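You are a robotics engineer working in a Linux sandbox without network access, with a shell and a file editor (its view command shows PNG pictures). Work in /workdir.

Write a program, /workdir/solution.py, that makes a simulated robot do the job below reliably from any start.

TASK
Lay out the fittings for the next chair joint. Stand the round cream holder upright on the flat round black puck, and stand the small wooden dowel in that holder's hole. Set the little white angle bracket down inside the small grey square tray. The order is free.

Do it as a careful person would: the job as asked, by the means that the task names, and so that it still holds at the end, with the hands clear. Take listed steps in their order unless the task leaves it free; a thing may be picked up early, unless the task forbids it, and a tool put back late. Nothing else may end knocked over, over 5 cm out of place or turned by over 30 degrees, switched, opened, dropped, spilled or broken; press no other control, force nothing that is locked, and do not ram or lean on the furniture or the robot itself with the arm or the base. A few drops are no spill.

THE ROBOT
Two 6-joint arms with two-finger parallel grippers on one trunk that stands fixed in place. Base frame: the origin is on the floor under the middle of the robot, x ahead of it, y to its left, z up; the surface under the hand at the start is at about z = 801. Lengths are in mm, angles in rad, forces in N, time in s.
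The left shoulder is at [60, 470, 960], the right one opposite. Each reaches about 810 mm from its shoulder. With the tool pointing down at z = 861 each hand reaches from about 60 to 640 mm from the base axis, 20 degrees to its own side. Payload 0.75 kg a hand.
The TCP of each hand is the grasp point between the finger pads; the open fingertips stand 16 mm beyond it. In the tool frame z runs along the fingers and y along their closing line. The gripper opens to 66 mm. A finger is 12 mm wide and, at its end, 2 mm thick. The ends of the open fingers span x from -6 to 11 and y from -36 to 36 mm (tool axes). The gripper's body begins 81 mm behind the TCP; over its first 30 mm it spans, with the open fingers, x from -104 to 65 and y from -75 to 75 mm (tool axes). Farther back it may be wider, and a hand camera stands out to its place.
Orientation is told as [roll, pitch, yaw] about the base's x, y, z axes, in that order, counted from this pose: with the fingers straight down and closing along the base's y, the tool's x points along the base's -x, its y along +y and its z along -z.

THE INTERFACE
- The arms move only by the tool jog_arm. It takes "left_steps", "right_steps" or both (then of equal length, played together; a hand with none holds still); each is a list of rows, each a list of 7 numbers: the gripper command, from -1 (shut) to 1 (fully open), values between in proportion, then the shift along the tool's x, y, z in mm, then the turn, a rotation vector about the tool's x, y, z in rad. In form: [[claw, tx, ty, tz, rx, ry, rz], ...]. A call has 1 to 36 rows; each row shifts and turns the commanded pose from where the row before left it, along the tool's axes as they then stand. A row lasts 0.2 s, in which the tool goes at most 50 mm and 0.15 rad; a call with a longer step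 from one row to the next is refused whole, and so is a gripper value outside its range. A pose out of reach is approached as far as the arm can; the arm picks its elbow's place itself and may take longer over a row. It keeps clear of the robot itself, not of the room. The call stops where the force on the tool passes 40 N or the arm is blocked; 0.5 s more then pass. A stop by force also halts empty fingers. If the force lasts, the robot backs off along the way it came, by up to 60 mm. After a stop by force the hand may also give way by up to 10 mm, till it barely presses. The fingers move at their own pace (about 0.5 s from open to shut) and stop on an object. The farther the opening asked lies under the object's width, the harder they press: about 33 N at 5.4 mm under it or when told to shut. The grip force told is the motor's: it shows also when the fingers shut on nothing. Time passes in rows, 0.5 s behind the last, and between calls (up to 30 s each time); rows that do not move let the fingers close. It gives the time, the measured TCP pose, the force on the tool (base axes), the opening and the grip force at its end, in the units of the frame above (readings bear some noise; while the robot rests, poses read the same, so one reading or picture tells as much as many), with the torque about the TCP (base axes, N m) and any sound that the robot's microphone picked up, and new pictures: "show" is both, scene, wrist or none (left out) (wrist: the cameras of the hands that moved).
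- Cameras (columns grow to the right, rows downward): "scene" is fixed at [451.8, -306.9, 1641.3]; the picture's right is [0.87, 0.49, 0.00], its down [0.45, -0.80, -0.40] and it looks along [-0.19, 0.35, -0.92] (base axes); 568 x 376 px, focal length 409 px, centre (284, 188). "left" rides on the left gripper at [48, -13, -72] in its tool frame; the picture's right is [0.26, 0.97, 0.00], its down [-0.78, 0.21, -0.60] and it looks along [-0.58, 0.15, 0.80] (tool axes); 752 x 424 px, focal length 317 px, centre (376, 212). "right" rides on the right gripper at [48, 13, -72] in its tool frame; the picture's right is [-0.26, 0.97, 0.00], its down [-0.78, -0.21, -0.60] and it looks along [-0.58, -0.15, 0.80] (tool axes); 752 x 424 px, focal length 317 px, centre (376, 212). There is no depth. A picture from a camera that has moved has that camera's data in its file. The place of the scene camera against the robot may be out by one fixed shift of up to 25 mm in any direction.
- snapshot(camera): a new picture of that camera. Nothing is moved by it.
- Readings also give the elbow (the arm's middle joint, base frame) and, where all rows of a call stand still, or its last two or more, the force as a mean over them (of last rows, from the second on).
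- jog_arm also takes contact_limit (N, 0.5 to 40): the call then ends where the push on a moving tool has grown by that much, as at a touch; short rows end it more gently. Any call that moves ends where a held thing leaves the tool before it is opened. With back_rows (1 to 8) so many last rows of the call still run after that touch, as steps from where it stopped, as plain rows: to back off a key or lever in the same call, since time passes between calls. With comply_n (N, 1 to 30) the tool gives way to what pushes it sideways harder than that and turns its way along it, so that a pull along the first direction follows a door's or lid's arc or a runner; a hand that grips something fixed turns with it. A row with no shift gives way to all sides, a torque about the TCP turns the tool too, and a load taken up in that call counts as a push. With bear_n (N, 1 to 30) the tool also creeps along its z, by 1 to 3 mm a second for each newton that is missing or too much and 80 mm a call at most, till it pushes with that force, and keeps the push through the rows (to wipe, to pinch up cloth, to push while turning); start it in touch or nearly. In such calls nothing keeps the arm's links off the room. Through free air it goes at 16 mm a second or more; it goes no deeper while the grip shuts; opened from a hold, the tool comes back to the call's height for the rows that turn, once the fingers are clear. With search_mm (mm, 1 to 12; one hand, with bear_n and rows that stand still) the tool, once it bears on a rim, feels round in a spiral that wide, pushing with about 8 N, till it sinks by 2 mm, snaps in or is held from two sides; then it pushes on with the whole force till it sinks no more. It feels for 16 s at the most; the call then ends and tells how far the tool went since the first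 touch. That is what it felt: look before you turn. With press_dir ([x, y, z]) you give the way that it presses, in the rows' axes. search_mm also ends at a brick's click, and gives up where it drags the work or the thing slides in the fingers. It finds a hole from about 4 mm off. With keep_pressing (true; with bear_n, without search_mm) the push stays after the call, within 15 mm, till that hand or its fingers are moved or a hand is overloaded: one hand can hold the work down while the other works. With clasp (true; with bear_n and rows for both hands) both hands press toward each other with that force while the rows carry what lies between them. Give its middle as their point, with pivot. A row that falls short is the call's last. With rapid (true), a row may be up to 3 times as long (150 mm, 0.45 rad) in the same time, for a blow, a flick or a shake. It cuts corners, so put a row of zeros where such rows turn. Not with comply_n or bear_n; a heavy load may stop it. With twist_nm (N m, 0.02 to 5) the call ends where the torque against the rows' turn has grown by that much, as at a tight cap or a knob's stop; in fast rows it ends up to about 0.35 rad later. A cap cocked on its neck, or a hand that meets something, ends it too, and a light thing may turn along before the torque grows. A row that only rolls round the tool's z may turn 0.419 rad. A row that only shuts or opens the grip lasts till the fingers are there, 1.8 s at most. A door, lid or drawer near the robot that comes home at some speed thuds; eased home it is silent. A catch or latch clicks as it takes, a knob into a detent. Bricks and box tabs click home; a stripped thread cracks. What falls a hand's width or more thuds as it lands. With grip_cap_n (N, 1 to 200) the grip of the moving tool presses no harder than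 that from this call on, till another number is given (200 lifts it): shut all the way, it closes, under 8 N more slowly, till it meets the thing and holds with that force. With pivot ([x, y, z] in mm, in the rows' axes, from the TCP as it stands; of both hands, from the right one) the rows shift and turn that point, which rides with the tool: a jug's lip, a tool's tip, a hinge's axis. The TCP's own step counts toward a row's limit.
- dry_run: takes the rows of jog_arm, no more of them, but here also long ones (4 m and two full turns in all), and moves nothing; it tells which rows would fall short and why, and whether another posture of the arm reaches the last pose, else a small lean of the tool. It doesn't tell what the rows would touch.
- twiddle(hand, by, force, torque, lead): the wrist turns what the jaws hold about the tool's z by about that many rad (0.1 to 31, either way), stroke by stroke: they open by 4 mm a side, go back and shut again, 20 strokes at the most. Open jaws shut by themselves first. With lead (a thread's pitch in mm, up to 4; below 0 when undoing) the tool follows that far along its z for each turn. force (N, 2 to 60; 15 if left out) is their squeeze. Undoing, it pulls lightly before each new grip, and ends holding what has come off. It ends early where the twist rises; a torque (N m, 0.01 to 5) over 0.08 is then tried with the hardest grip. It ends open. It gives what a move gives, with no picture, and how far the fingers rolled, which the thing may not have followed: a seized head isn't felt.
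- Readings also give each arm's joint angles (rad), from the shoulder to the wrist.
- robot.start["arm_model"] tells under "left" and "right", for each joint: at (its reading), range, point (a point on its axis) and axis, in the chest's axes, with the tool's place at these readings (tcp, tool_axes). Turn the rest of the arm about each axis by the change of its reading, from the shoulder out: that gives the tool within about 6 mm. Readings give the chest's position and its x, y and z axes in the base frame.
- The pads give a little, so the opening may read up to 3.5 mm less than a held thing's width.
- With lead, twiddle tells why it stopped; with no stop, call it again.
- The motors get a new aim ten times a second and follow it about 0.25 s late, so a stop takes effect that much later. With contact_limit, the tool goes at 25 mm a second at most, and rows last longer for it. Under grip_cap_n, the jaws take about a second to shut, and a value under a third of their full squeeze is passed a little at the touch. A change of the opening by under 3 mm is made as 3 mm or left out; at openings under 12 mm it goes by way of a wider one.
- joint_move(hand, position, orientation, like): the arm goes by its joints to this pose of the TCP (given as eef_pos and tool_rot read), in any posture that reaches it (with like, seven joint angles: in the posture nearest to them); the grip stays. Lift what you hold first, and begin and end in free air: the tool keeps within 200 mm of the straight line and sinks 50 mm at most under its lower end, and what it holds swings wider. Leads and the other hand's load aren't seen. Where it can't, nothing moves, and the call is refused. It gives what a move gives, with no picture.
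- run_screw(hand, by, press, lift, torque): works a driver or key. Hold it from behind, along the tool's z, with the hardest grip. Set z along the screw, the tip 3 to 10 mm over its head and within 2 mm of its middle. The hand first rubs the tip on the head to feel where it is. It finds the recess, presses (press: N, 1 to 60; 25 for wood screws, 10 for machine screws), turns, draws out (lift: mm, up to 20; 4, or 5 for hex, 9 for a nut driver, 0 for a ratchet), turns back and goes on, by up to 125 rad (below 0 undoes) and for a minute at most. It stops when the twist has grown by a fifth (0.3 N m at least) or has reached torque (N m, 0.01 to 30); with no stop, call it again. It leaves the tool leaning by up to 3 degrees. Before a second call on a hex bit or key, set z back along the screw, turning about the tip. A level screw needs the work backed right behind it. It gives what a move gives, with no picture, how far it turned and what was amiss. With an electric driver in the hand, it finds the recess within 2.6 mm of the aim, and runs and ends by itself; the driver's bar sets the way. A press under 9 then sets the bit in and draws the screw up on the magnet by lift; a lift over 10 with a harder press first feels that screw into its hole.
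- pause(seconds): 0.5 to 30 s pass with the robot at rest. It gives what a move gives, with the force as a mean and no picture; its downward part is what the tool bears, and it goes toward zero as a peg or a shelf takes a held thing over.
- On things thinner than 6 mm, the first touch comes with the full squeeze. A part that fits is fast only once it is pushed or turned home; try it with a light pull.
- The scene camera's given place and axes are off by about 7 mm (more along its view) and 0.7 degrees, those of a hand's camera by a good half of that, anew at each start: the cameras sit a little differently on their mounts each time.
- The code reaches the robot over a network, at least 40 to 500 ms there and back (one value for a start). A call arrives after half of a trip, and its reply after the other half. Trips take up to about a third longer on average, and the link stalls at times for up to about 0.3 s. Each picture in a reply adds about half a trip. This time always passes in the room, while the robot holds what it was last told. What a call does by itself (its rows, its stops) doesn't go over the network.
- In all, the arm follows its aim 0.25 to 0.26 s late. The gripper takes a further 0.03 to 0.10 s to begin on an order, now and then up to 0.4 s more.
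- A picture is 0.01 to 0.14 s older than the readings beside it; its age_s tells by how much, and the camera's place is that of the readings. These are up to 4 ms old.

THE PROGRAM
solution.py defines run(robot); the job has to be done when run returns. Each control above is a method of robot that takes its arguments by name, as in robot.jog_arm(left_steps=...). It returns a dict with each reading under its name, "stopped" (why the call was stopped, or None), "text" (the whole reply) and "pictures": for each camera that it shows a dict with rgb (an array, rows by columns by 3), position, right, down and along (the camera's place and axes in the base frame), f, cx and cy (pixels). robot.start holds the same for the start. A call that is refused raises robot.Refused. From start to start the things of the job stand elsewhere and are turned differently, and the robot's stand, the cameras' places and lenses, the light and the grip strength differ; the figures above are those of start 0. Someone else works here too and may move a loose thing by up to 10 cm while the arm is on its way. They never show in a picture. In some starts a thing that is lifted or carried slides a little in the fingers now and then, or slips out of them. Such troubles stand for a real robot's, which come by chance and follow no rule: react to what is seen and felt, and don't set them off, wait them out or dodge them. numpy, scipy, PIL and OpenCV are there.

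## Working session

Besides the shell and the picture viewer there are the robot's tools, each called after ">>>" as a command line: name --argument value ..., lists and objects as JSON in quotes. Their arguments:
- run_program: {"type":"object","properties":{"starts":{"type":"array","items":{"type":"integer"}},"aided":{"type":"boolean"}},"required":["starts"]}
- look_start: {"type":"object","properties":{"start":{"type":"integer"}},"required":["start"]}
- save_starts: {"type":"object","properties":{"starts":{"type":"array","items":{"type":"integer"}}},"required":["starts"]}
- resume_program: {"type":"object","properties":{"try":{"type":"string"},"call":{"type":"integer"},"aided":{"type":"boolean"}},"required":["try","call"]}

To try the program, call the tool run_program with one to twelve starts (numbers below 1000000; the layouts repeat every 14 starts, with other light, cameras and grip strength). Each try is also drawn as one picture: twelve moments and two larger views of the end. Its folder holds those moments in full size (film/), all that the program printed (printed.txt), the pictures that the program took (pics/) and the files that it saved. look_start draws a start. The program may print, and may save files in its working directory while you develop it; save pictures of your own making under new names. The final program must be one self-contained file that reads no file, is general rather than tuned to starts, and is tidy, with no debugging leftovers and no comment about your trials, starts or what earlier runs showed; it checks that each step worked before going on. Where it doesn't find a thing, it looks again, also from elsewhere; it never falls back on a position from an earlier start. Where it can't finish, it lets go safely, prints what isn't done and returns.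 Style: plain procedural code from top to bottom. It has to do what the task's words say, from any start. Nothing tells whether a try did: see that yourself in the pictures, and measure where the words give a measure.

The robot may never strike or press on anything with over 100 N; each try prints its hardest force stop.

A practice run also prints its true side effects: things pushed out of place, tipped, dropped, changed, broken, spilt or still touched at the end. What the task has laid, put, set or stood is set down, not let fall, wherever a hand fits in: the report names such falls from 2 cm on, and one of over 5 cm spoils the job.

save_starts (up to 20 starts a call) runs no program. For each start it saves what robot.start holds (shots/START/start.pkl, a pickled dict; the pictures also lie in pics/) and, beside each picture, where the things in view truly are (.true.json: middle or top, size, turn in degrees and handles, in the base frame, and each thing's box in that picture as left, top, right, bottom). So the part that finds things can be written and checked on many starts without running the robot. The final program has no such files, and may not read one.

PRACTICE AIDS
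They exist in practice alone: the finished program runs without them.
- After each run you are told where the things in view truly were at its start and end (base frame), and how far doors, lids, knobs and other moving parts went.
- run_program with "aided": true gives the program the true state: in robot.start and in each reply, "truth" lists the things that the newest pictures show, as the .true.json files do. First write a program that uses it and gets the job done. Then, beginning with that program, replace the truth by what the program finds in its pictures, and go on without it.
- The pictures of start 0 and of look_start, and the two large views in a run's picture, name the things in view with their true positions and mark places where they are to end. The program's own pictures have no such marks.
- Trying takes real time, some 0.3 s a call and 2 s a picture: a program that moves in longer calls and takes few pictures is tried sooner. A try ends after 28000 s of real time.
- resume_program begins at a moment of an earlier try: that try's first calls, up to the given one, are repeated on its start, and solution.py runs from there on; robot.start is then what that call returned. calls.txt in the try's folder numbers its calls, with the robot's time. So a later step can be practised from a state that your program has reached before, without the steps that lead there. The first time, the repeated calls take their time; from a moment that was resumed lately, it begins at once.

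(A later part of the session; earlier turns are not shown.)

```bash
cd /workdir && wc -l src/*.py && cat src/d_plan.py src/e_work.py src/z_dev.py && cat build.sh
```

```text
  179 src/a_geometry.py
  244 src/b_vision.py
  249 src/c_motion.py
  201 src/d_plan.py
  375 src/e_work.py
  203 src/z_dev.py
 1451 total


# ---------------------------------------------------------------- choosing postures

LENS = np.array([48.0, 0.0, -72.0])
PAD = np.array([3.7, 0.0, 11.0])
TIP_CORNERS = grid((-1.3, 8.7), [0], [16])
# The line of sight between the open fingers, in the tool's axes.
BETWEEN = np.array([-0.38, 0.0, 0.925])


def facing(T, point, distance):
    """The tool, turned as in T, placed so that its camera sees the point from that far."""
    return shifted(T, point - apply(T, LENS + distance * BETWEEN))


def backed_off(T, distance):
    return T @ pose(shift=-distance * BETWEEN)


def strain(hand, T, width, cylinders, floor=TABLE):
    """How awkward a pose is, by its nearness to the joints' limits and to things; inf if it won't do."""
    q = joints(hand, T) * (-SIDE[hand], 1, 1, 1, 1, 1)
    room = np.minimum(q - LOW, HIGH - q)
    if room.min() < 0:
        return np.inf
    tips, body = (apply(T, points) for points in hand_points(width))
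    points = np.vstack([tips, body])
    gap = np.min(body[:, 2] - ground_under(body, (), 0)) + TABLE - min(floor, TABLE)
    for centre, radius, top in cylinders:
        gap = min(gap, np.maximum(norm(points[:, :2] - centre, axis=1) - radius, points[:, 2] - top).min())
    if gap < 2 or tips[:, 2].min() < floor - 3 or abs(points[:, 1]).max() > BENCH[1, 1]:
        return np.inf
    spare_reach = UPPER_ARM * (1 - np.cos(q[2] / 2)) * 2
    return np.exp(-room / 0.2).sum() + 6 * np.exp(-spare_reach / 16) + 4 * np.exp(-gap / 8) + 0.03 * abs(q[3])


def gripping(point, yaw, lean, tips):
    """The tool with its pads' middle over the point and its fingertips at that height."""
    T = leaning(yaw, lean * DEG)
    return shifted(T, (point - apply(T, PAD)) * FLAT + UP * (tips - apply(T, TIP_CORNERS)[:, 2].min()))


def fallen(w, kind):
    return kind == "holder" and w.way[kind] > 0


def stacked(w):
    return "puck" in w.at and norm((place(w.at["puck"]) - place(w.at["holder"]))[:2]) < 35


def grips(w, kind):
    """Ways to take a thing: the tool's pose, the thing's pose to go with it, its width there and a cost."""
    T = w.at[kind]
    heights = apply(T, THINGS[kind].points)[:, 2]
    if kind == "dowel":
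        # By one end, leaning back, so that the free end can be turned to point down.
        for D, lean in product((T, T @ pose((np.pi, 0, 0), (0, 0, 40))), (-30, -22, -38)):
            yield gripping(apply(D, (0, 0, 31.5)), heading(D[:, 2]), lean, heights.min()), D, 8, abs(lean + 30) / 30
    elif kind == "holder":
        # By the neck, leaning as much as the reach needs, with the fingers about level.
        for yaw, lean in product(np.arange(0, 360, 15) * DEG, range(15, 86 if fallen(w, kind) else 61, 5)):
            G = T @ gripping(np.zeros(3), yaw, lean, 20 if fallen(w, kind) else 18.5)
            yield G, T, 25, abs(lean - 30) / 60 + 2 * abs(G[2, 1])
    else:
        # By the faces of an upright leg, or across the ridge if it lies like a tent.
        point, across, width = [((-9.5, 0, 11), 0, 3), ((-9.5, 0, 13), 0, 3), ((-9, 0, 2), 1, 20)][w.way[kind]]
        for flip, lean in product((-1, 1), (0, 10, 20, 30)):
            yaw = heading(T[:, across]) + flip * 90 * DEG
            yield gripping(apply(T, point), yaw, lean, heights.max() - 10), T, width, abs(lean - 10) / 60


def seat(w, kind, yaw):
    """The pose in which the thing is let go; for the bracket the yaw counts from the tray's."""
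    base = w.at[JOBS[kind].base]
    if kind == "bracket":
        T = about_z(heading(base[:, 0]) + yaw) @ THINGS[kind].rests[w.way[kind]]
        T = shifted(T, -middle(kind, T) * FLAT)
    else:
        T = about_z(yaw)
    return shifted(T, place(base) + UP * JOBS[kind].seat)


def aside(w, hand, kind, T, side):
    """A pose beside and above the seat from which the hand sees the base past what it holds, and how far
    that pose lies over the one with the best view."""
    job = JOBS[kind]
    T = shifted(T, UP * (job.rim - job.seat + 24))
    lens = T @ w.arms[hand].mount
    to_base = middle(job.base, w.at[job.base]) - place(lens)
    sight = lens[:3, :3] @ (0.48 * side, -0.3, 1)
    shift = to_base - sight * np.clip(to_base[2] / min(sight[2], -0.01), 145, 200)
    excess = max(-shift[2], 0)
    return shifted(T, shift + UP * excess), excess


def puttings(w, hand, kind, grip, width, q):
    """Ways to set a held thing down, best first: cost, the seat's yaw, the tool's pose there and aside."""
    base = JOBS[kind].base
    cylinders, floor = list(obstacles(w, (kind, base))), w.at[base][2, 3]
    yaws = np.arange(0, 360, 12) if kind != "bracket" else np.add.outer([0, 90, 180, 270], [0, -12, 12]).ravel()
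    found = []
    for yaw in yaws * DEG:
        T = seat(w, kind, yaw) @ inv(grip)
        cost = strain(hand, T, width, cylinders, floor) + 0.1 * norm(joints(hand, T) - q)
        cost += 2 * abs(np.sin(2 * yaw)) * (kind == "bracket")
        for side in (-1, 1) if cost < np.inf else ():
            A, excess = aside(w, hand, kind, T, side)
            held = apply(A @ grip, THINGS[kind].points[::6])
            blocked = np.min(held[:, 2] - ground_under(held, cylinders, 12)) < 10
            more = 0.5 * min(strain(hand, A, width, cylinders, floor), 20) + 10 * blocked + excess / 40
            found.append((cost + more, yaw, T, A))
    return sorted(found, key=lambda entry: entry[0])


def plan_pick(w, kind, in_place=None):
    """The hand and grip that suit both the taking and the setting down."""
    cylinders = list(obstacles(w, ["puck", kind] if kind == "holder" and stacked(w) else [kind]))
    options = []
    for hand, (T, D, width, cost) in product(SIDE, grips(w, kind)):
        wide = OPEN if kind == "holder" and not fallen(w, kind) else width + 24
        cost += strain(hand, T, wide, cylinders, apply(D, THINGS[kind].points)[:, 2].min())
        if cost < np.inf:
            look = facing(T, middle(kind, D), 190)
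            cost += 0.5 * strain(hand, look, OPEN, cylinders)
            if hand == in_place and norm(turn_of(inv(look) @ tool(w, hand))) < 14 * DEG:
                cost -= 0.8
            options.append(SimpleNamespace(cost=cost, hand=hand, T=T, D=D, width=width, wide=wide, look=look))
    best, least = None, np.inf
    for o in sorted(options, key=lambda o: o.cost):
        if fallen(w, kind):
            return o
        if o.cost < least:
            ways = puttings(w, o.hand, kind, inv(o.T) @ o.D, o.width, joints(o.hand, o.T))
            if ways and o.cost + ways[0][0] < least:
                best, least = o, o.cost + ways[0][0]
    if best is None:
        raise Trouble(f"no grip brings the {kind} to the {JOBS[kind].base}")
    return best


def plan_standing(w, hand):
    """A pose in which a holder that had fallen comes down on its foot on a free part of the table.

    The tool can't lean as far as it may have to; from the slant that is left, the holder rights itself.
    """
    grip, cylinders = w.arms[hand].grip, list(obstacles(w, ["holder"]))
    spots = [spot for spot in grid(range(330, 491, 40), range(-160, 161, 40), [TABLE])
             if all(norm(spot[:2] - centre) > radius + 55 for centre, radius, _ in cylinders)]
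    options = []
    for spot, yaw in product(spots, np.arange(-90, 91, 30) * DEG):
        T = leaning(yaw, min(np.arccos(-grip[2, 2]), 50 * DEG))
        points = apply(T @ grip, THINGS["holder"].points)
        T = shifted(T, spot - points.mean(0) * FLAT - UP * points[:, 2].min())
        options.append((strain(hand, T, 49, cylinders) + norm(place(T) - place(tool(w, hand))) / 300, T))
    cost, T = min(options, key=lambda option: option[0], default=(np.inf, None))
    if cost == np.inf:
        raise Trouble("there is no room to stand the holder up")
    return T


def viewpoints(w, hand, kind, leans, distances):
    """Poses from which an empty hand has a thing in plain sight, with their costs."""
    centre = middle(kind, w.at[kind])
    cylinders = list(obstacles(w))
    others = [c for c in cylinders if norm(c[0] - centre[:2]) > 20]
    yaws = heading(centre - shoulder(hand)) + np.arange(-90, 91, 15) * DEG
    for yaw, lean, distance in product(yaws, leans, distances):
        T = facing(leaning(yaw, lean * DEG), centre, distance)
        cost = strain(hand, T, OPEN, cylinders) + (distance - distances[0]) / 100 + abs(lean - leans[0]) / 40
        if cost < np.inf:
            sight = np.linspace(centre, apply(T, LENS), 30)[4:]
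            yield cost + 1.5 * np.any(sight[:, 2] < ground_under(sight, others, 20) + 15), T


def plan_put(w, hand, kind):
    """The seat's yaw, the pose aside, and a pose from which the other hand watches at about a right angle."""
    arm, base = w.arms[hand], JOBS[kind].base
    width = round(opening(w, hand))
    ways = puttings(w, hand, kind, arm.grip, width, joints(hand, tool(w, hand)))[:16]
    if ways and not JOBS[kind].watched:
        return SimpleNamespace(yaw=ways[0][1], aside=ways[0][3])
    posts = list(viewpoints(w, OTHER[hand], base, (40, 30, 48), (220, 260, 310, 370)))
    watcher, holder = np.vstack(hand_points(OPEN)), np.vstack(hand_points(width))
    centre = middle(base, w.at[base])
    best, least = None, np.inf
    for cost, yaw, T, A in ways:
        tree, tree_aside = cKDTree(apply(T, holder)), cKDTree(apply(A, holder))
        for more, P in posts:
            angle = abs(np.angle(np.exp(1j * (heading(P[:, 1]) - heading(T[:, 1])))))
            total = cost + more + 1.5 * (angle - 95 * DEG) ** 2
            if total < least:
                points = apply(P, watcher)
                gap = min(tree.query(points)[0].min(), tree_aside.query(points)[0].min())
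                hidden = tree_aside.query(np.linspace(centre, apply(P, LENS), 20))[0].min() < 45
                total += 3 * hidden + 20 * np.exp(-gap / 15)
                if total < least and gap > 35:
                    best, least = SimpleNamespace(yaw=yaw, aside=A, post=P), total
    if best is None:
        raise Trouble(f"the {base} is out of reach with this grip")
    return best


# ---------------------------------------------------------------- looking

def hand_views(w, *hands):
    """Pictures from these hands' cameras, taken together with fresh readings."""
    still = {hand + "_steps": [[w.arms[hand].claw] + [0.0] * 6] for hand in hands}
    w.reply = w.robot.jog_arm(show="wrist", **still)
    return [make_view(w.reply["pictures"][hand], tool(w, hand) @ w.arms[hand].mount, tool(w, hand), opening(w, hand))
            for hand in hands]


def look(w, camera):
    if camera in SIDE:
        return hand_views(w, camera)[0]
    picture = w.robot.snapshot(camera=camera)["pictures"][camera]
    return make_view(picture, shifted(camera_pose(picture), w.scene_shift))


def level(w, hand, T, tilt):
    """Things stand upright, so a tilt that they seem to have is the hand's own. Gives T set upright."""
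    w.arms[hand].tilt = w.arms[hand].tilt - tilt
    return turned(T, -tilt, place(tool(w, hand)))


def note(w, kind, found, hand=None):
    """Keeps a thing's pose. A hand's sighting also tells how far the scene camera is out."""
    w.way[kind] = found.way
    w.at[kind] = level(w, hand, found.T, found.tilt) if hand else found.T
    if not hand:
        w.from_scene[kind] = middle(kind, found.T) - w.scene_shift
    elif kind in w.from_scene:
        offset = (middle(kind, w.at[kind]) - w.from_scene.pop(kind)) * FLAT
        if norm(offset) < 55:
            w.scene_offsets.append(offset)
            change = np.median(w.scene_offsets, 0) - w.scene_shift
            w.scene_shift = w.scene_shift + change
            for other in w.from_scene:
                w.at[other] = shifted(w.at[other], change)


def forget(w, kind):
    w.at.pop(kind, None)
    w.from_scene.pop(kind, None)


def survey(w):
    """Parks the hands and takes the rough places of all things from the scene camera."""
    park_both(w)
    view = look(w, "scene")
    for kind in THINGS:
        forget(w, kind)
        found = find(view, kind)
        if found:
            note(w, kind, found)
            view = covered(view, THINGS[kind].parts, found.T, 1)


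def without_others(w, view, kind):
    """The view without the things that could be taken for this one, or hide a part of it."""
    for other in {"dowel": ["holder"], "bracket": ["holder", "tray"], "puck": ["holder"]}.get(kind, []):
        found = other in w.at and find(view, other, place(w.at[other]))
        if found:
            view = covered(view, THINGS[other].parts, found.T, 2)
    return view


def search(w, kind):
    """Looks over the bench with the hands' cameras for a thing that the scene camera doesn't show."""
    for hand, (x, y) in product(SIDE, ((330, 60), (520, 30), (520, 260), (330, 280))):
        spot = np.array([x, y * SIDE[hand], TABLE])
        park(w, OTHER[hand])
        travel(w, hand, facing(leaning(heading(spot - shoulder(hand)), 10 * DEG), spot, 330))
        found = find(without_others(w, look(w, hand), kind), kind)
        if found:
            return note(w, kind, found, hand)
    raise Trouble(f"the {kind} is nowhere to be seen")


def spot(w, hand, view, kind, any_way=True):
    """Finds a thing in a hand's view, where it was last seen or wherever it has been moved to nearby."""
    near = middle(kind, w.at[kind])
    found = find(view, kind, near, any_way=any_way) or find(view, kind, near, 140, any_way=any_way)
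    if found:
        note(w, kind, found, hand)
    return found


def inspect(w, kind):
    """A close view that shows a thing whole, with the room over and under it; tries several sides."""
    failed = []
    for _ in range(8):
        if kind not in w.at or len(failed) == 2:
            search(w, kind)
            failed = []
        options = [(cost + sum(5 * (norm(turn_of(inv(T) @ F)) < 40 * DEG) for F in failed), hand, T)
                   for hand in SIDE for cost, T in viewpoints(w, hand, kind, LEANS[kind], (190, 240, 300))]
        if not options:
            break
        _, hand, T = min(options, key=lambda option: option[0])
        park(w, OTHER[hand])
        travel(w, hand, T)
        view = look(w, hand)
        found = spot(w, hand, without_others(w, view, kind), kind)
        if not found:
            failed.append(T)
            continue
        room = apply(found.T, THINGS[kind].points) + np.multiply.outer([-14, 0, 20], UP)[:, None]
        if sample(view.free, project(view, room)).mean() > 0.97:
            return altered(view, T=turned(view.T, -found.tilt, place(tool(w, hand))))
    raise Trouble(f"the {kind} can't be made out")


def dowel_in_holder(w, view):
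    holder = w.at["holder"]
    view = altered(covered(view, THINGS["holder"].parts, holder), floor=holder[2, 3] + 35)
    across = np.arange(-3, 3.1, 0.5)
    score, shift = match(view, "dowel", THINGS["dowel"].parts, shifted(holder, UP * 14),
                         grid(across, across, range(-2, 23)), 1.2, least=0.25)
< truncated lines 329-455 >
..."
    base = JOBS[kind].base
    for _ in range(4):
        plan, expected = plan_put(w, hand, kind), place(w.at[base])
        travel(w, hand, plan.aside)
        check_held(w, hand)
        view, held = look(w, hand), held_unknown(w, hand)
        fit([sighting(view, kind, held, 9, 0.4)], [held])
        w.arms[hand].grip = inv(tool(w, hand)) @ held.T
        if spot(w, hand, covered(view, THINGS[kind].parts, held.T), base, any_way=False):
            if norm((place(w.at[base]) - expected)[:2]) < 25:
                return plan
        else:
            found = find(look(w, "scene"), base, expected, 140, any_way=False)
            if not found:
                break
            note(w, base, found)
    raise Trouble(f"the {base} is not where it was seen")


def post_watcher(w, hand, base, post):
    """Brings the watching hand to its post, as seen by its own camera. Gives that camera's pose against the base."""
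    travel(w, hand, post)
    expected = place(w.at[base])
    for first in (True, False):
        view = look(w, hand)
        found = find(view, base, expected, any_way=False)
        if not found:
            raise Trouble(f"the {hand} hand can't see the {base}")
        if not first or norm(place(found.T) - expected) < 12:
            break
        move(w, hand, shifted(post, place(found.T) - expected), within=5)
    period = THINGS[base].period
    yaw = heading(w.at[base][:, 0]) - heading(found.T[:, 0])
    return inv(found.T @ about_z(np.round(yaw / period) * period if period else yaw)) @ view.T


def put(w, hand, kind):
    """Centres the held thing over its base, lowers it to its seat and lets go."""
    arm, job = w.arms[hand], JOBS[kind]
    plan = come_beside(w, hand, kind)
    link = post_watcher(w, OTHER[hand], job.base, plan.post) if job.watched else pose()
    misses = 0
    for clearance in [18] + [10] * 18:
        move(w, hand, shifted(seat(w, kind, plan.yaw) @ inv(arm.grip), UP * (job.rim - job.seat + clearance)), pace=5)
        link, all_seen = watch(w, hand, kind, link)
        T, goal = tool(w, hand), seat(w, kind, plan.yaw) @ inv(arm.grip)
        miss = place(T) - place(goal) - UP * (job.rim - job.seat + 10)
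        if all_seen and norm(miss) < 5 and norm(turn_of(goal @ inv(T))) < 3 * DEG:
            # If it keeps landing on the rim, the aim is shifted a little, each time another way.
            aside = apply(about_z(2.4 * misses), (0.8 * (misses > 2), 0, -job.sink))
            if lower(w, hand, shifted(goal, aside), job.play) < job.sink + job.spare:
                return release(w, hand)
            misses += 1
    raise Trouble(f"the {kind} won't go to its seat")


def release(w, hand):
    arm = w.arms[hand]
    kind, arm.holds = arm.holds, None
    forget(w, kind)
    w.at[kind] = tool(w, hand) @ arm.grip
    command(w, hand, slack_aim(w, hand))
    set_opening(w, hand, arm.width + 6)
    if kind == "holder":
        set_opening(w, hand, arm.width + 24)
    move(w, hand, shifted(tool(w, hand), UP * 40), within=8, pace=5)
    set_opening(w, hand, OPEN)


def set_down(w, hand, T):
    """Sets the held thing on the table, where the tool has about this pose."""
    park(w, OTHER[hand])
    travel(w, hand, shifted(T, UP * 25))
    lower(w, hand, shifted(T, UP * -20))
    release(w, hand)


def let_go(w):
    """Sets a thing that is still held back where it was taken from, and opens and raises the hands."""
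    for hand, arm in w.arms.items():
        if arm.holds and opening(w, hand) > 0.4 * arm.width:
            set_down(w, hand, arm.taken)
        arm.holds = None
        if opening(w, hand) < OPEN - 3:
            set_opening(w, hand, opening(w, hand) + 8)
            move(w, hand, shifted(tool(w, hand), UP * 30), within=8)
            set_opening(w, hand, OPEN)


def do_one(w, undone):
    """Does one job. The dowel waits for a fallen holder to be stood up, and a job that keeps failing for the others."""
    kind = min(undone, key=lambda kind: (kind == "dowel" and fallen(w, "holder"), w.tries[kind] // 3))
    w.tries[kind] += 1
    if kind == "bracket" or kind == "holder" and not stacked(w):
        inspect(w, JOBS[kind].base)
    if kind not in w.at:
        search(w, kind)
    hand = pick(w, kind)
    if fallen(w, kind):
        set_down(w, hand, plan_standing(w, hand))
    else:
        put(w, hand, kind)


def run(robot):
    start = robot.start
    w = SimpleNamespace(robot=robot, reply=start, arms={}, at={}, way={}, from_scene={}, scene_offsets=[],
                        scene_shift=np.zeros(3), tries=dict.fromkeys(JOBS, 0))
    for hand in SIDE:
        T = reading(start, hand)
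        w.arms[hand] = SimpleNamespace(aim=T, claw=1.0, trail=TRAIL.copy(), tilt=np.zeros(3), holds=None,
                                       mount=find_mount(start["pictures"][hand], T, opening(w, hand)))
    undone = list(JOBS)
    for rounds_left in range(ROUNDS, -1, -1):
        try:
            let_go(w)
            undone = review(w)
            if not undone or not rounds_left:
                break
            do_one(w, undone)
        except (Trouble, robot.Refused) as trouble:
            print(f"Starting afresh: {trouble}.")
    try:
        let_go(w)
        park_both(w)
    except (Trouble, robot.Refused) as trouble:
        print(f"The hands are not parked: {trouble}.")
    for kind in undone:
        print(f"Not done: {JOBS[kind].words}.")


# ================================================================ DEV
import pickle as _pk, time as _tm, traceback as _tb, sys as _sys
np.set_printoptions(linewidth=200, suppress=True, precision=1)
_N = {'dowel holder 1': 'holder', 'locating puck': 'puck', 'wooden dowel': 'dowel', 'seat bracket': 'bracket', 'bracket tray': 'tray'}
_D = SimpleNamespace(n=0, calls=0, truth={}, w=None, k=0, depth=0, log=[], quiet=None)


_print, _out = print, open('dev.txt', 'w')
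def print(*a):
    _print(*a, file=_out, flush=True)
    if str(a[0]).startswith(('Starting', 'The hands', 'Not done', 'Traceback', 'calls', '!')): _print(f'#{_D.calls}', *a)


def _caller(skip=('send', 'follow', 'move', '_w', '<lambda>', 'ease', 'call')):
    f = _sys._getframe(2); out = []
    while f:
        n = f.f_code.co_name
        if not n.startswith('_') and n not in ('<module>', '<genexpr>', 'send', 'follow', 'look', 'hand_views', 'run') and n not in out: out.append(n)
        if n == 'run': break
        f = f.f_back
    return '<'.join(out[:3])


class _Robot:
    def __init__(s, r): s.r = r; s.start = r.start; s.Refused = r.Refused
    def __getattr__(s, name):
        def _call(**kw):
            r = getattr(s.r, name)(**kw); _D.calls += 1
            for t in r.get('truth') or []:
                if t['name'] in _N: _D.truth[_N[t['name']]] = t
            _D.truth_now = {_N[t['name']]: t for t in r.get('truth') or [] if t['name'] in _N}
            if name == 'jog_arm' and 'show' not in kw:
                h = 'left' if 'left_steps' in kw else 'right'
                T = tool(SimpleNamespace(reply=r, arms=_D.w.arms), h); a = _D.w.arms[h]
                if any(k in r['text'].lower() for k in ('heard', 'sound', 'thud', 'left the', 'slip')): print('!', r['text'][-200:].replace('\n', ' '))
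                if _D.quiet is not None and not r['stopped']:
                    _D.quiet.append(place(T)); return r
                print(f"   #{_D.calls} t={r['clock']:.0f} {h[0]} {len(kw[h + '_steps']):2d} p", place(T), 'F', np.array(r[h + '_contact_force']),
                      'w', r[h + '_grip_width'], r['stopped'] or '', _caller(), *( [r['text'][-300:]] if r['stopped'] or 'reach' in r['text'] or 'heard' in r['text'] or 'sound' in r['text'].lower() else []))
            return r
        return _call


_make_view = make_view
def make_view(picture, T, tool=None, opening=0):
    v = _make_view(picture, T, tool, opening); v.rgb = picture['rgb']; v.id = _D.calls; v.tool = tool; v.opening = opening
    return v


def _keep(w, v, camera):
    v.cam = camera
    _D.log.append(dict(call=_D.calls, cam=camera, T=v.T, tool=v.tool, opening=v.opening, f=v.f, centre=v.centre, truth=_D.truth_now, at=dict(w.at), way=dict(w.way), who=_caller(),
                       reply={k: x for k, x in w.reply.items() if k not in ('pictures', 'text')}, arms={h: dict(vars(a)) for h, a in w.arms.items()}))


_look, _hand_views = look, hand_views
def look(w, camera):
    v = _look(w, camera)
    if camera == 'scene': _keep(w, v, camera)
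    return v


def hand_views(w, *hands):
    vs = _hand_views(w, *hands)
    for v, h in zip(vs, hands): _keep(w, v, h)
    return vs


_lower = lower
def lower(w, hand, goal, *a):
    _D.quiet = []
    try:
        return _lower(w, hand, goal, *a)
    finally:
        q, _D.quiet = _D.quiet, None
        print(f"   #{_D.calls} lower", place(goal), ' '.join(f"{norm((p - place(goal))[:2]):.1f}/{p[2] - goal[2, 3]:.1f}" for p in q), 'F', w.reply[hand + '_contact_force'], _caller())


def _draw(view, items, text):
    sc = 2
    g = 110 / max(np.percentile(view.rgb, 70), 20)
    im = cv2.resize(np.clip(view.rgb * min(g, 1.6), 0, 255).astype(np.uint8), None, fx=sc, fy=sc, interpolation=cv2.INTER_CUBIC)
    e = cv2.Canny((cv2.resize(view.free, None, fx=sc, fy=sc, interpolation=cv2.INTER_NEAREST) < .5).astype(np.uint8) * 255, 50, 100) > 0
    im[e] = (0, 120, 255)
    cs = []
    for v, parts, T, col in items:
        P, N = outline(v, parts, T, 140)
        if len(P) == 0: continue
        U = (project(v, P) + .5) * sc; cs.append(U)
        for u in U.astype(int):
            if 0 <= u[0] < im.shape[1] and 0 <= u[1] < im.shape[0]: im[u[1]:u[1] + 1, u[0]:u[0] + 2] = col
    if cs:
        U = np.vstack(cs); c = ((U.min(0) + U.max(0)) / 2).astype(int).clip(250, [im.shape[1] - 250, im.shape[0] - 250])
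        im = im[c[1] - 250:c[1] + 250, c[0] - 250:c[0] + 250].copy()
    else:
        im = cv2.resize(im, (500, 282))
    cv2.putText(im, text, (3, 14), 0, .5, (0, 255, 0), 1)
    _D.k += 1
    cv2.imwrite(f'o_{view.id:03d}_{_D.k:03d}.png', im[..., ::-1])


def _err(kind, T):
    t = _D.truth.get(kind)
    return f"true {np.array(t['centre'])} err {middle(kind, T) - t['centre']}" if t and 'centre' in t else ''


_find = find
def find(view, kind, near=None, reach=50, **k):
    _D.depth += 1; t = _tm.process_time()
    f = _find(view, kind, near, reach, **k)
    _D.depth -= 1
    print(f"  find #{view.id} {getattr(view, 'cam', '')} {kind} {_tm.process_time() - t:.1f}s", *([f"{f.score:.2f} way {f.way}", middle(kind, f.T), 'tilt', f.tilt / DEG, _err(kind, f.T)] if f else ['NONE']), _caller())
    if view.close: _draw(view, [(view, THINGS[kind].parts, f.T, (255, 0, 0))] if f else [], f"{view.id} find {kind} {f.score if f else 0:.2f}")
    return f


_fit = fit
def fit(sightings, unknowns):
    _fit(sightings, unknowns)
    if _D.depth == 0 and sightings[0].reach not in (17, 6):
        print(f"  fit", *[f"#{s.view.id} {s.kind} {s.score:.2f}" for s in sightings], '|', *[f"{u.change[:3]}{u.change[3:] / DEG}" for u in unknowns], _caller())
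        bodies = {s.kind: s.body.T for s in sightings if s.kind in THINGS}
        for k, T in bodies.items(): print('      ', k, middle(k, T), _err(k, T))
        for i, _ in {(s.view.id, id(s.view.rgb)): 0 for s in sightings if s.reach not in (17, 6)}:
            ss = [s for s in sightings if id(s.view.rgb) == _]
            _draw(ss[0].view, [(s.view, s.parts, s.body.T, c) for s, c in zip(ss, ((255, 0, 0), (0, 255, 0)))], f"{i} fit " + ' '.join(f"{s.kind} {s.score:.2f}" for s in ss))


def _trace(name):
    f = globals()[name]
    def _w(*a, **k):
        if a and isinstance(a[0], SimpleNamespace) and hasattr(a[0], 'arms'): _D.w = a[0]
        if name not in ('let_go',): print(f"> {name}", *[x for x in a if isinstance(x, str)])
        r = f(*a, **k)
        if isinstance(r, (bool, np.bool_, str)) or name == 'review': print(f"< {name} = {r}")
        return r
    globals()[name] = _w
for _n in 'let_go review search inspect dowel_in_holder holder_on_puck bracket_in_tray pick put release come_beside post_watcher'.split(): _trace(_n)

_FAULTS = False
_EDGE = None
_follow = follow
def follow(w, hand, path):
    arm = w.arms[hand]
    if _EDGE and arm.holds == _EDGE and 'let_go' not in _caller():
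        if not hasattr(_D, 'edge'):
            g = np.random.default_rng(int(abs(w.robot.start['left_eef_pos'][0]) * 10) + 1)
            _D.edge = [g.uniform(12, 45), g.uniform(8, 30)]
        d = [norm((middle(arm.holds, T @ arm.grip) - place(w.at[JOBS[_EDGE].base]))[:2]) for T in path]
        if _D.edge and d[0] > _D.edge[0] > min(d):
            n = next(i for i, x in enumerate(d) if x < _D.edge[0]); _D.edge.pop(0)
            _follow(w, hand, path[:n + 1])
            w.robot.jog_arm(**{hand + '_steps': [[2 * (arm.width + 14) / OPEN - 1] + [0.0] * 6] * 3})
            w.reply = w.robot.jog_arm(**{hand + '_steps': [[-1.0] + [0.0] * 6]})
            arm.aim = slack_aim(w, hand)
            print('! DROP', arm.holds, round(d[n]), middle(arm.holds, tool(w, hand) @ arm.grip), 'w', opening(w, hand))
            raise Trouble('injected slip')
    return _follow(w, hand, path)

_send = send
def send(w, hand, rows):
    arm = w.arms[hand]
    if _FAULTS and arm.holds and _D.quiet is None:
        if not hasattr(_D, 'drop'):
            g = np.random.default_rng(int(abs(w.robot.start['left_eef_pos'][0]) * 10) + 1)
            _D.drop = {'dowel': g.integers(12, 75), 'holder': g.integers(12, 65), 'bracket': g.integers(12, 60)}
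        n = _D.drop[arm.holds]
        _D.drop[arm.holds] -= len(rows)
        if 0 <= n < len(rows):
            _send(w, hand, list(rows[:n + 1]))
            w.robot.jog_arm(**{hand + '_steps': [[2 * (arm.width + 14) / OPEN - 1] + [0.0] * 6] * 3})
            w.reply = w.robot.jog_arm(**{hand + '_steps': [[-1.0] + [0.0] * 6]})
            arm.aim = slack_aim(w, hand)
            print('! DROP', arm.holds, middle(arm.holds, tool(w, hand) @ arm.grip), 'base', place(w.at[JOBS[arm.holds].base]))
            raise Trouble('injected slip')
    return _send(w, hand, rows)


_ORDER = False
_review = review
def review(w):
    if _ORDER and not any(w.tries.values()): w.tries['dowel'] = 3; w.tries['holder'] = 0
    r = _review(w)
    if _ORDER and 'holder' not in r and w.tries['dowel'] == 3 and not hasattr(_D, 'sw'): w.tries['dowel'] = 0; _D.sw = 1
    return r


_run = run
def run(robot):
    try:
        R = _Robot(robot)
        if robot.start.get('clock', 0) > 1:
            rows = [[1.0] + [0.0] * 6] * 4
            R.start = robot.jog_arm(left_steps=rows, right_steps=rows, show='both')
            globals()['ROUNDS'] = 6
        _run(R)
    except Exception:
        print(_tb.format_exc())
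    finally:
        _pk.dump(_D.log, open('log.pkl', 'wb'))
        print('calls', _D.calls, 'cpu', round(_tm.process_time()))
#!/bin/sh
cd /workdir
if [ "$1" = final ]; then cat src/[a-y]_*.py > solution.py; else cat src/[a-z]_*.py > solution.py; fi
python3 -c "import ast;ast.parse(open('solution.py').read())"; wc -l solution.py
```

```bash
cd /workdir && cat src/a_geometry.py src/b_vision.py
```

```text
"""Stands the dowel in the holder and the holder on the puck, and sets the bracket in the tray.

Things are found by fitting their outlines to the pictures. The scene camera gives rough places,
a hand's camera guides that hand onto a thing, and the other hand watches while it is set down.
Poses are 4 x 4 matrices in the base frame; lengths are in mm and angles in rad.
"""
from functools import cache
from itertools import product
from types import SimpleNamespace

import cv2
import numpy as np
from numpy.linalg import inv, norm
from scipy.spatial import cKDTree
from scipy.spatial.transform import Rotation

DEG = np.pi / 180
UP = np.array([0.0, 0.0, 1.0])
FLAT = np.array([1.0, 1.0, 0.0])
TABLE = 801.0
BENCH = np.array([[190.0, -430.0], [790.0, 430.0]])
SIDE = {"left": 1, "right": -1}
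OTHER = {"left": "right", "right": "left"}
OPEN = 66.0
ROUNDS = 18


class Trouble(Exception):
    """A step did not work; the program lets go and takes a fresh look."""


# ---------------------------------------------------------------- poses and shapes

def pose(turn=(0, 0, 0), shift=(0, 0, 0)):
    T = np.eye(4)
    T[:3, :3] = cv2.Rodrigues(np.array(turn, float))[0]
    T[:3, 3] = shift
    return T


def about_z(angle):
    return pose((0, 0, angle))


def about_y(angle):
    return pose((0, angle, 0))


def place(T):
    return T[:3, 3].copy()


def turn_of(T):
    return Rotation.from_matrix(T[:3, :3]).as_rotvec()


def heading(vector):
    return np.arctan2(vector[1], vector[0])


def apply(T, points):
    return np.asarray(points, float) @ T[:3, :3].T + T[:3, 3]


def shifted(T, shift):
    T = T.copy()
    T[:3, 3] += shift
    return T


def turned(T, turn, pivot):
    return shifted(pose(turn) @ shifted(T, -pivot), pivot)


def between(A, B, share):
    step = inv(A) @ B
    return A @ pose(share * turn_of(step), share * place(step))


def leaning(yaw, lean):
    """The tool's orientation with its fingers leaning from straight down toward that heading."""
    return about_z(yaw) @ about_y(np.pi - lean)


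def grid(xs, ys, zs):
    return np.stack(np.meshgrid(xs, ys, zs), -1).reshape(-1, 3).astype(float)


def lathe(*rings, sides=36):
    angles = np.arange(sides) * 2 * np.pi / sides
    return np.array([[r * np.cos(a), r * np.sin(a), z] for r, z in rings for a in angles])


def frame(x, y, *section):
    """Four rods with this cross-section (outward, up) along the sides of a rectangle."""
    corners = [[(sx * (x + out), sy * (y + out), z) for out, z in section]
               for sx, sy in ((1, -1), (1, 1), (-1, 1), (-1, -1))]
    return [np.array(corners[i] + corners[(i + 1) % 4]) for i in range(4)]


def thing(parts, turns, period=0.0, rough=0.2, sure=0.8, tilt=3.5, doubt=0.03):
    """A thing made of convex parts.

    turns: the ways it can lie on the table, the usual one first, as rotation vectors in degrees
    period: the turn after which it looks the same in the usual way (0 if it is round)
    rough: how far its real outline may stray
    sure: the score from which it counts as seen
    tilt: how far a fit may tilt it
    doubt: by how much an unusual way has to score higher
    """
    points = np.vstack(parts)
    centre = (points.min(0) + points.max(0)) / 2
    rests = [pose(np.multiply(turn, DEG)) for turn in turns]
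    rests = [shifted(R, UP * (points[:, 2].min() - apply(R, points)[:, 2].min()) - apply(R, centre) * FLAT)
             for R in rests]
    return SimpleNamespace(parts=parts, points=points, middle=centre, rests=rests, period=period * DEG,
                           rough=rough, sure=sure, tilt=tilt, doubt=doubt)


THINGS = {
    # The holder stands, leans on the puck's edge, lies on its flange, or lies on flange and neck.
    "holder": thing([lathe((20.6, 0), (21.25, 0.7), (21.25, 12.5), (20.6, 13.2)),
                     lathe((12.6, 13), (12.6, 33.7), (11.3, 35))],
                    [(0, 0, 0), (0, 30, 0), (0, 90, 0), (0, 111, 0)], sure=0.6, doubt=0.05),
    "dowel": thing([lathe((3.2, 0), (4, 1), (4, 39), (3.2, 40))], [(0, 90, 0)], 180),
    # The tray's walls are as dull as the table; only its rim stands out.
    "tray": thing(frame(20.6, 22.6, (-2.8, 14), (-2.1, 15.1), (0, 16), (2.1, 15.1), (2.8, 14)),
                  [(0, 0, 0)], 180, rough=0.4, sure=0.7, tilt=0.6),
    # The bracket stands on one leg, lies on the edges of both, or lies like a tent.
    "bracket": thing([grid((-11, 11), (-10, 10), (0, 3)), grid((-11, -8), (-10, 10), (0, 22))],
                     [(0, 0, 0), (90, 0, 0), (0, 135, 0)], 360),
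    "puck": thing([lathe((24, 0), (24, 14), sides=8)], [(0, 0, 0)], 45, rough=0.4, sure=0.7),
}

# For each thing to be moved: what it goes onto; the heights, over that base's foot, of its seat and of the rim
# that it has to pass; how far under the seat to aim, how far over it to let go at most, and how well to centre it;
# the score from which it counts as seen in the fingers; and whether the other hand has to watch.
JOBS = {
    "dowel": SimpleNamespace(base="holder", seat=17.0, rim=35.0, sink=0.0, spare=8.0, play=0.7, sure=0.5,
                             watched=True, words="the dowel does not stand in the holder"),
    "holder": SimpleNamespace(base="puck", seat=14.0, rim=14.0, sink=6.0, spare=4.5, play=1.5, sure=0.5,
                              watched=True, words="the holder does not stand on the puck"),
    "bracket": SimpleNamespace(base="tray", seat=5.0, rim=16.0, sink=8.0, spare=6.0, play=1.5, sure=0.3,
                               watched=False, words="the bracket is not in the tray"),
}

# The leans of the tool (degrees, best first) from which a hand's camera shows each base well.
LEANS = {"holder": (40, 32, 48), "puck": (20, 30, 40), "tray": (0, 10, 20)}


def middle(kind, T):
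    return apply(T, THINGS[kind].middle)


def both_fingers(part, opening):
    part = part + (0, opening / 2, 0)
    return [part, part * (1, -1, 1)]


def finger_tips(opening):
    tip, root = grid((-1.3, 8.7), (0, 1.8), [15]), grid((-15.7, 17.3), (3.9, 18.6), [-26])
    return both_fingers(np.vstack([tip, root]), opening)


def fingers(opening):
    roller = apply(pose((-90 * DEG, 0, 0), (16, 0, -50)), lathe((12, 3), (12, 27.5), sides=12))
    knuckle = np.vstack([roller, grid((-15.7, 17.3), (3, 18.6), [-26]), grid([-25], (3, 30), [-65])])
    return finger_tips(opening) + both_fingers(knuckle, opening)


@cache
def hand_points(opening):
    """Points spread over the fingers, and over the gripper's body, its camera and the wrist."""
    tip, root = grid((-3, 9), (0, 2), [16]), grid((-18, 26), (2, 22), [-36])
    wedge = np.vstack([tip + share * (root - tip) for share in np.linspace(0, 1, 5)] + [root - (0, 0, 22)])
    body = grid(np.linspace(-104, 65, 10), np.linspace(-75, 75, 9), (-81, -111))
    camera = grid((30, 52, 70), (-32, 0, 32), (-64, -95))
    wrist = grid((-35, 0, 35), (-35, 0, 35), (-140, -170, -200, -230))
    return np.vstack(both_fingers(wedge, opening)), np.vstack([body, camera, wrist])


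# ---------------------------------------------------------------- seeing

def camera_pose(picture):
    T = pose(shift=picture["position"])
    u, _, v = np.linalg.svd(np.array([picture["right"], picture["down"], picture["along"]], float).T)
    T[:3, :3] = u @ v
    return T


def project(view, points):
    ahead = (points - view.T[:3, 3]) @ view.T[:3, :3]
    return view.f * ahead[..., :2] / np.maximum(ahead[..., 2:], 1) + view.centre


def pixels_per_mm(view, point):
    return view.f / max((point - place(view.T)) @ view.T[:3, 2], 30)


def sample(image, pixels):
    flat = pixels.reshape(-1, 2).astype(np.float32)
    padded = np.resize(flat, (len(flat) // 1000 + 1, 1000, 2))
    return cv2.remap(image, padded, None, cv2.INTER_LINEAR).ravel()[:len(flat)].reshape(pixels.shape[:-1])


def on_bench(points, margin=0):
    return ((points[:, :2] > BENCH[0] - margin) & (points[:, :2] < BENCH[1] + margin)).all(1)


def altered(view, **changes):
    return SimpleNamespace(**{**vars(view), **changes})


def covered(view, parts, T, margin=3):
    """A copy of the view in which whatever lies behind these parts is left out."""
    free = view.free.copy()
    for part in parts:
        hull = cv2.convexHull(np.clip(project(view, apply(T, part)), -1e4, 1e4).round().astype(np.int32))
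        cv2.fillConvexPoly(free, hull, 0)
        cv2.polylines(free, [hull], True, 0, 2 * margin)
    return altered(view, free=free)


def make_view(picture, T, tool=None, opening=0):
    """A picture with its camera and, for each thing, a map that is 0 on the table and 1 or more on it."""
    rgb = cv2.GaussianBlur(picture["rgb"].astype(np.float32), (0, 0), 0.8)
    view = SimpleNamespace(T=T, f=picture["f"], centre=np.array([picture["cx"], picture["cy"]]) - 0.5,
                           free=np.pad(np.ones(np.subtract(rgb.shape[:2], 6), np.float32), 3),
                           floor=-np.inf, close=tool is not None)
    if view.close:
        view = covered(view, fingers(opening), tool)
    rows, columns = np.nonzero(view.free[::8, ::8])
    rays = np.c_[(8 * np.c_[columns, rows] - view.centre) / view.f, np.ones(len(rows))] @ T[:3, :3].T
    table = on_bench(place(T) + rays * (T[2, 3] - TABLE) / np.maximum(-rays[:, 2:], 1e-3))
    ground = np.median(rgb[8 * rows, 8 * columns][table if table.sum() > 50 else slice(None)], 0)
    red, green, blue = np.moveaxis(rgb - ground, 2, 0)
    light = (red + green + blue) / ground.sum()
    unit = 4 + 0.16 * ground.mean()
    yellow = ((red + green) / 2 - blue) / unit
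    grey = light - np.maximum(yellow - 0.8, 0) * 1.5
    # Where the picture is overexposed, cream and wood lose their colour.
    glare = np.clip((rgb[..., :2].min(2) - 205) / 20, 0, 2)
    view.maps = {"holder": np.maximum(yellow, glare), "dowel": (red - blue) / (1.8 * unit) + 0.3 * (light + glare),
                 "bracket": grey / 0.9, "tray": grey / 0.45, "puck": -light / 0.17, "fingers": -light / 0.2}
    return view


def outline(view, parts, T, count):
    """About so many points on the silhouette of the parts, and its outward normals in the picture."""
    hulls = []
    for part in parts:
        points = apply(T, part)
        pixels = project(view, points)
        order = cv2.convexHull(pixels.astype(np.float32), returnPoints=False)[:, 0]
        sides = pixels[np.roll(order, -1)] - pixels[order]
        lengths = norm(sides, axis=1) + 1e-9
        hulls.append((points[order], pixels[order], sides[:, ::-1] * (1, -1) / lengths[:, None], lengths))
    step = sum(hull[3].sum() for hull in hulls) / count
    found = []
    for corners, _, normals, lengths in hulls:
        ends = np.cumsum(lengths)
        marks = np.arange(step / 2, ends[-1], step)
        side = np.searchsorted(ends, marks)
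        rest = ((ends[side] - marks) / lengths[side])[:, None]
        points = rest * corners[side] + (1 - rest) * corners[(side + 1) % len(corners)]
        beyond = project(view, points) + normals[side] * 0.3 * step
        outer = np.all([(beyond @ n.T - (p * n).sum(1)).max(1) > 0 for _, p, n, _ in hulls], 0)
        outer &= points[:, 2] > view.floor
        found.append((points[outer], normals[side][outer]))
    return map(np.vstack, zip(*found))


def match(view, kind, parts, T, shifts, blur, least=0.6, pull=0.0):
    """The best score (up to 1) that the outline gets at one of these shifts, and that shift.

    The score is the mean contrast across the outline, of which the share `least` has to be in sight.
    """
    points, normals = outline(view, parts, T, 60)
    across = normals * max(1.3, blur * pixels_per_mm(view, place(T)))
    pixels = project(view, points + shifts[:, None])
    contrast = sample(view.maps[kind], pixels - across) - sample(view.maps[kind], pixels + across)
    seen = sample(view.free, pixels - across) * sample(view.free, pixels + across)
    scores = (np.tanh(1.5 * contrast) * seen).sum(1) / np.maximum(seen.sum(1), least * len(points) + 1)
    best = np.argmax(scores - pull * norm(shifts, axis=1))
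    return scores[best], shifts[best]


def snap(view, kind, parts, T, reach, least):
    """The shift, within reach, that lays the outline on the picture: first coarsely, then finely."""
    shift, coarse = np.zeros(3), max(reach / 7, 1.5)
    for span, step in ((reach, coarse), (coarse, coarse / 3)):
        across = np.arange(-round(span / step), round(span / step) + 1) * step
        shifts = grid(across, across, 1.5 * across) @ view.T[:3, :3].T
        score, more = match(view, kind, parts, shifted(T, shift), shifts, 1.3 * step, least, pull=0.004)
        shift += more
    return score, shift


def edge_misfit(view, kind, parts, T, span):
    """Outline points, how far the picture's edge lies from each, how that changes with a shift, and weights."""
    points, normals = outline(view, parts, T, 160)
    pixels = project(view, points)
    scale = pixels_per_mm(view, place(T))
    span = max(1.5, span * scale)
    offsets = np.arange(-span - 1, span + 1.01, 0.5)
    line = pixels[:, None] + offsets[:, None] * normals[:, None]
    profile = sample(view.maps[kind], line)
    fall, offsets = profile[:, :-2] - profile[:, 2:], offsets[1:-1]
    peak = 1 + np.argmax((fall * np.exp(-0.5 * (offsets / span) ** 2))[:, 1:-1], 1)
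    before, top, after = (fall[np.arange(len(peak)), peak + k] for k in (-1, 0, 1))
    misfit = offsets[peak] + np.clip((after - before) / np.maximum(2 * top - before - after, 1e-6), -2, 2) / 4
    weight = np.clip(top / 0.25, 0, 1) ** 2 * sample(view.free, line).min(1)
    slope = np.stack([((project(view, points + e) - pixels) * normals).sum(1) for e in np.eye(3) * 0.1], 1)
    return points, misfit / scale, slope * 10 / scale, weight


def unknown(T, pivot, shift, turn, axes=None):
    """A pose to be fitted, with how far it may well be off (mm, degrees) along and about the given axes."""
    axes = np.kron(np.eye(2), np.eye(3) if axes is None else axes[:3, :3])
    spread = np.r_[np.broadcast_to(shift, 3), np.broadcast_to(turn, 3) * DEG]
    return SimpleNamespace(T=T, start=T, pivot=pivot, change=np.zeros(6),
                           stiffness=axes @ np.diag(spread ** -2.0) @ axes.T)


def sighting(view, kind, body, reach, least=0.6, camera=None, parts=None):
    """A thing's outline in one view; body and camera are the unknown poses that it depends on."""
    return SimpleNamespace(view=view, kind=kind, body=body, reach=reach, least=least, camera=camera, score=0.0,
                           parts=parts or THINGS[kind].parts, rough=0.2 if parts else THINGS[kind].rough)


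def fit(sightings, unknowns):
    """Moves the unknown poses until the outlines lie on the edges in the pictures, and scores each sighting."""
    size = 6 * len(unknowns)
    slot = {id(u): slice(6 * i, 6 * i + 6) for i, u in enumerate(unknowns)}
    for stage, span in enumerate((2.0, 2.0, 1.5, 1.5, 1.5, 1.0, 1.0, 1.0, 0.7, 0.7)):
        normal, pull = np.zeros((size, size)), np.zeros(size)
        for u in unknowns:
            normal[slot[id(u)], slot[id(u)]] = u.stiffness
            pull[slot[id(u)]] = -u.stiffness @ u.change
        for s in sightings:
            shift = np.zeros(3)
            if stage == 0:
                s.score, shift = snap(s.view, s.kind, s.parts, s.body.T, s.reach, s.least)
            if s.score < 0.35:
                continue
            points, misfit, slope, weight = edge_misfit(s.view, s.kind, s.parts, shifted(s.body.T, shift),
                                                        span + s.rough)
            pixel = 1 / pixels_per_mm(s.view, place(s.body.T))
            noise = np.hypot(s.rough, 0.5 * pixel)
            weight = weight / (1 + (misfit / (noise + 0.3 * span)) ** 2) / (2 * noise) ** 2
            rows = np.zeros((len(points), size))
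            for u, sign in ((s.body, 1), (s.camera, -1)):
                if u:
                    rows[:, slot[id(u)]] = sign * np.c_[slope, np.cross(points - u.pivot, slope)]
            # Glare and blur make a whole outline look a little fatter or thinner; that tells nothing.
            weights = np.diag(weight) - np.outer(weight, weight) / (weight.sum() + pixel ** -2)
            normal += rows.T @ weights @ rows
            pull += rows.T @ weights @ (misfit + slope @ shift)
        step = np.linalg.solve(normal, pull)
        for u in unknowns:
            u.change += step[slot[id(u)]]
            u.T = shifted(turned(u.start, u.change[3:], u.pivot), u.change[:3])
        for s in sightings:
            if s.camera:
                s.view.T = s.camera.T
    for s in sightings:
        s.score = match(s.view, s.kind, s.parts, s.body.T, np.zeros((1, 3)), 0.7 + s.rough, s.least)[0]


def refine(view, kind, T, reach, least=0.6, tilt=np.inf):
    """Fits a thing that stands near this pose: its score, its pose, and by how much it seems tilted."""
    loose, tilt = 1 if view.close else 0.01, min(tilt, THINGS[kind].tilt)
    body = unknown(T, middle(kind, T), (6, 6, 6 * loose), (tilt * loose, tilt * loose, 12))
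    seen = sighting(view, kind, body, reach, least)
    fit([seen], [body])
    return SimpleNamespace(score=seen.score, T=body.T, tilt=body.change[3:] * FLAT)


def candidates(view, kind, way, spots):
    """Scores the thing, lying in this way and turned every way, at the spots where the picture has its colour."""
    item = THINGS[kind]
    width = 2 * int(5 * min(pixels_per_mm(view, spots.mean(0)), 3)) + 1
    colour = cv2.dilate(cv2.blur(view.maps[kind], (3, 3)) * view.free, np.ones((width, width)))
    spots = spots[sample(colour, project(view, spots + apply(item.rests[way], item.parts[0].mean(0)))) > 0.7]
    cells, cell_of = np.unique(spots[:, :2] // 50, axis=0, return_inverse=True)
    found = []
    for cell in range(len(cells)):
        near = np.random.default_rng(0).permutation(spots[cell_of.ravel() == cell])[:1500]
        best = 0
        for yaw in np.arange(0, max((2 * np.pi if way else item.period) - 0.01, 0.01), 15 * DEG):
            T = shifted(about_z(yaw) @ item.rests[way], near.mean(0))
            score, shift = match(view, kind, item.parts, T, near - near.mean(0), 2.2)
            found.append((score, shifted(T, shift)))
            best = max(best, score)
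            if best < 0.25 and yaw > 50 * DEG:
                break
    return [T for score, T in sorted(found, key=lambda entry: -entry[0]) if score > 0.4]


def find(view, kind, near=None, reach=50, allowance=0.0, any_way=True):
    """The thing as this view shows it near a place, or anywhere on the bench; None if it isn't there."""
    item = THINGS[kind]
    low, high = BENCH + [[-30], [30]] if near is None else (near[:2] - reach, near[:2] + reach)
    heights = TABLE + (np.arange(-24, 41, 8) if view.close else np.zeros(1))
    spots = grid(np.arange(low[0], high[0], 2), np.arange(low[1], high[1], 2), heights)
    best, least = None, item.sure - allowance
    for way in range(len(item.rests) if any_way else 1):
        for T in candidates(view, kind, way, spots)[:5 if way else 10]:
            found = refine(view, kind, T, 3)
            found.way, found.score = way, found.score - item.doubt * bool(way) - 0.2 * norm(found.tilt)
            if found.score > least:
                best, least = found, found.score
    return best


def find_mount(picture, tool, opening):
    """Where a hand's camera really sits on the tool, judged from how it sees the fingertips."""
    mount = inv(tool) @ camera_pose(picture)
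    view = make_view(picture, camera_pose(picture), tool, opening)
    view = altered(view, T=mount, free=np.ones_like(view.free), floor=-15)
    tips = unknown(pose(), np.zeros(3), 5, 0.3)
    fit([sighting(view, "fingers", tips, 10.5, parts=finger_tips(opening))], [tips])
    return inv(tips.T) @ mount
```

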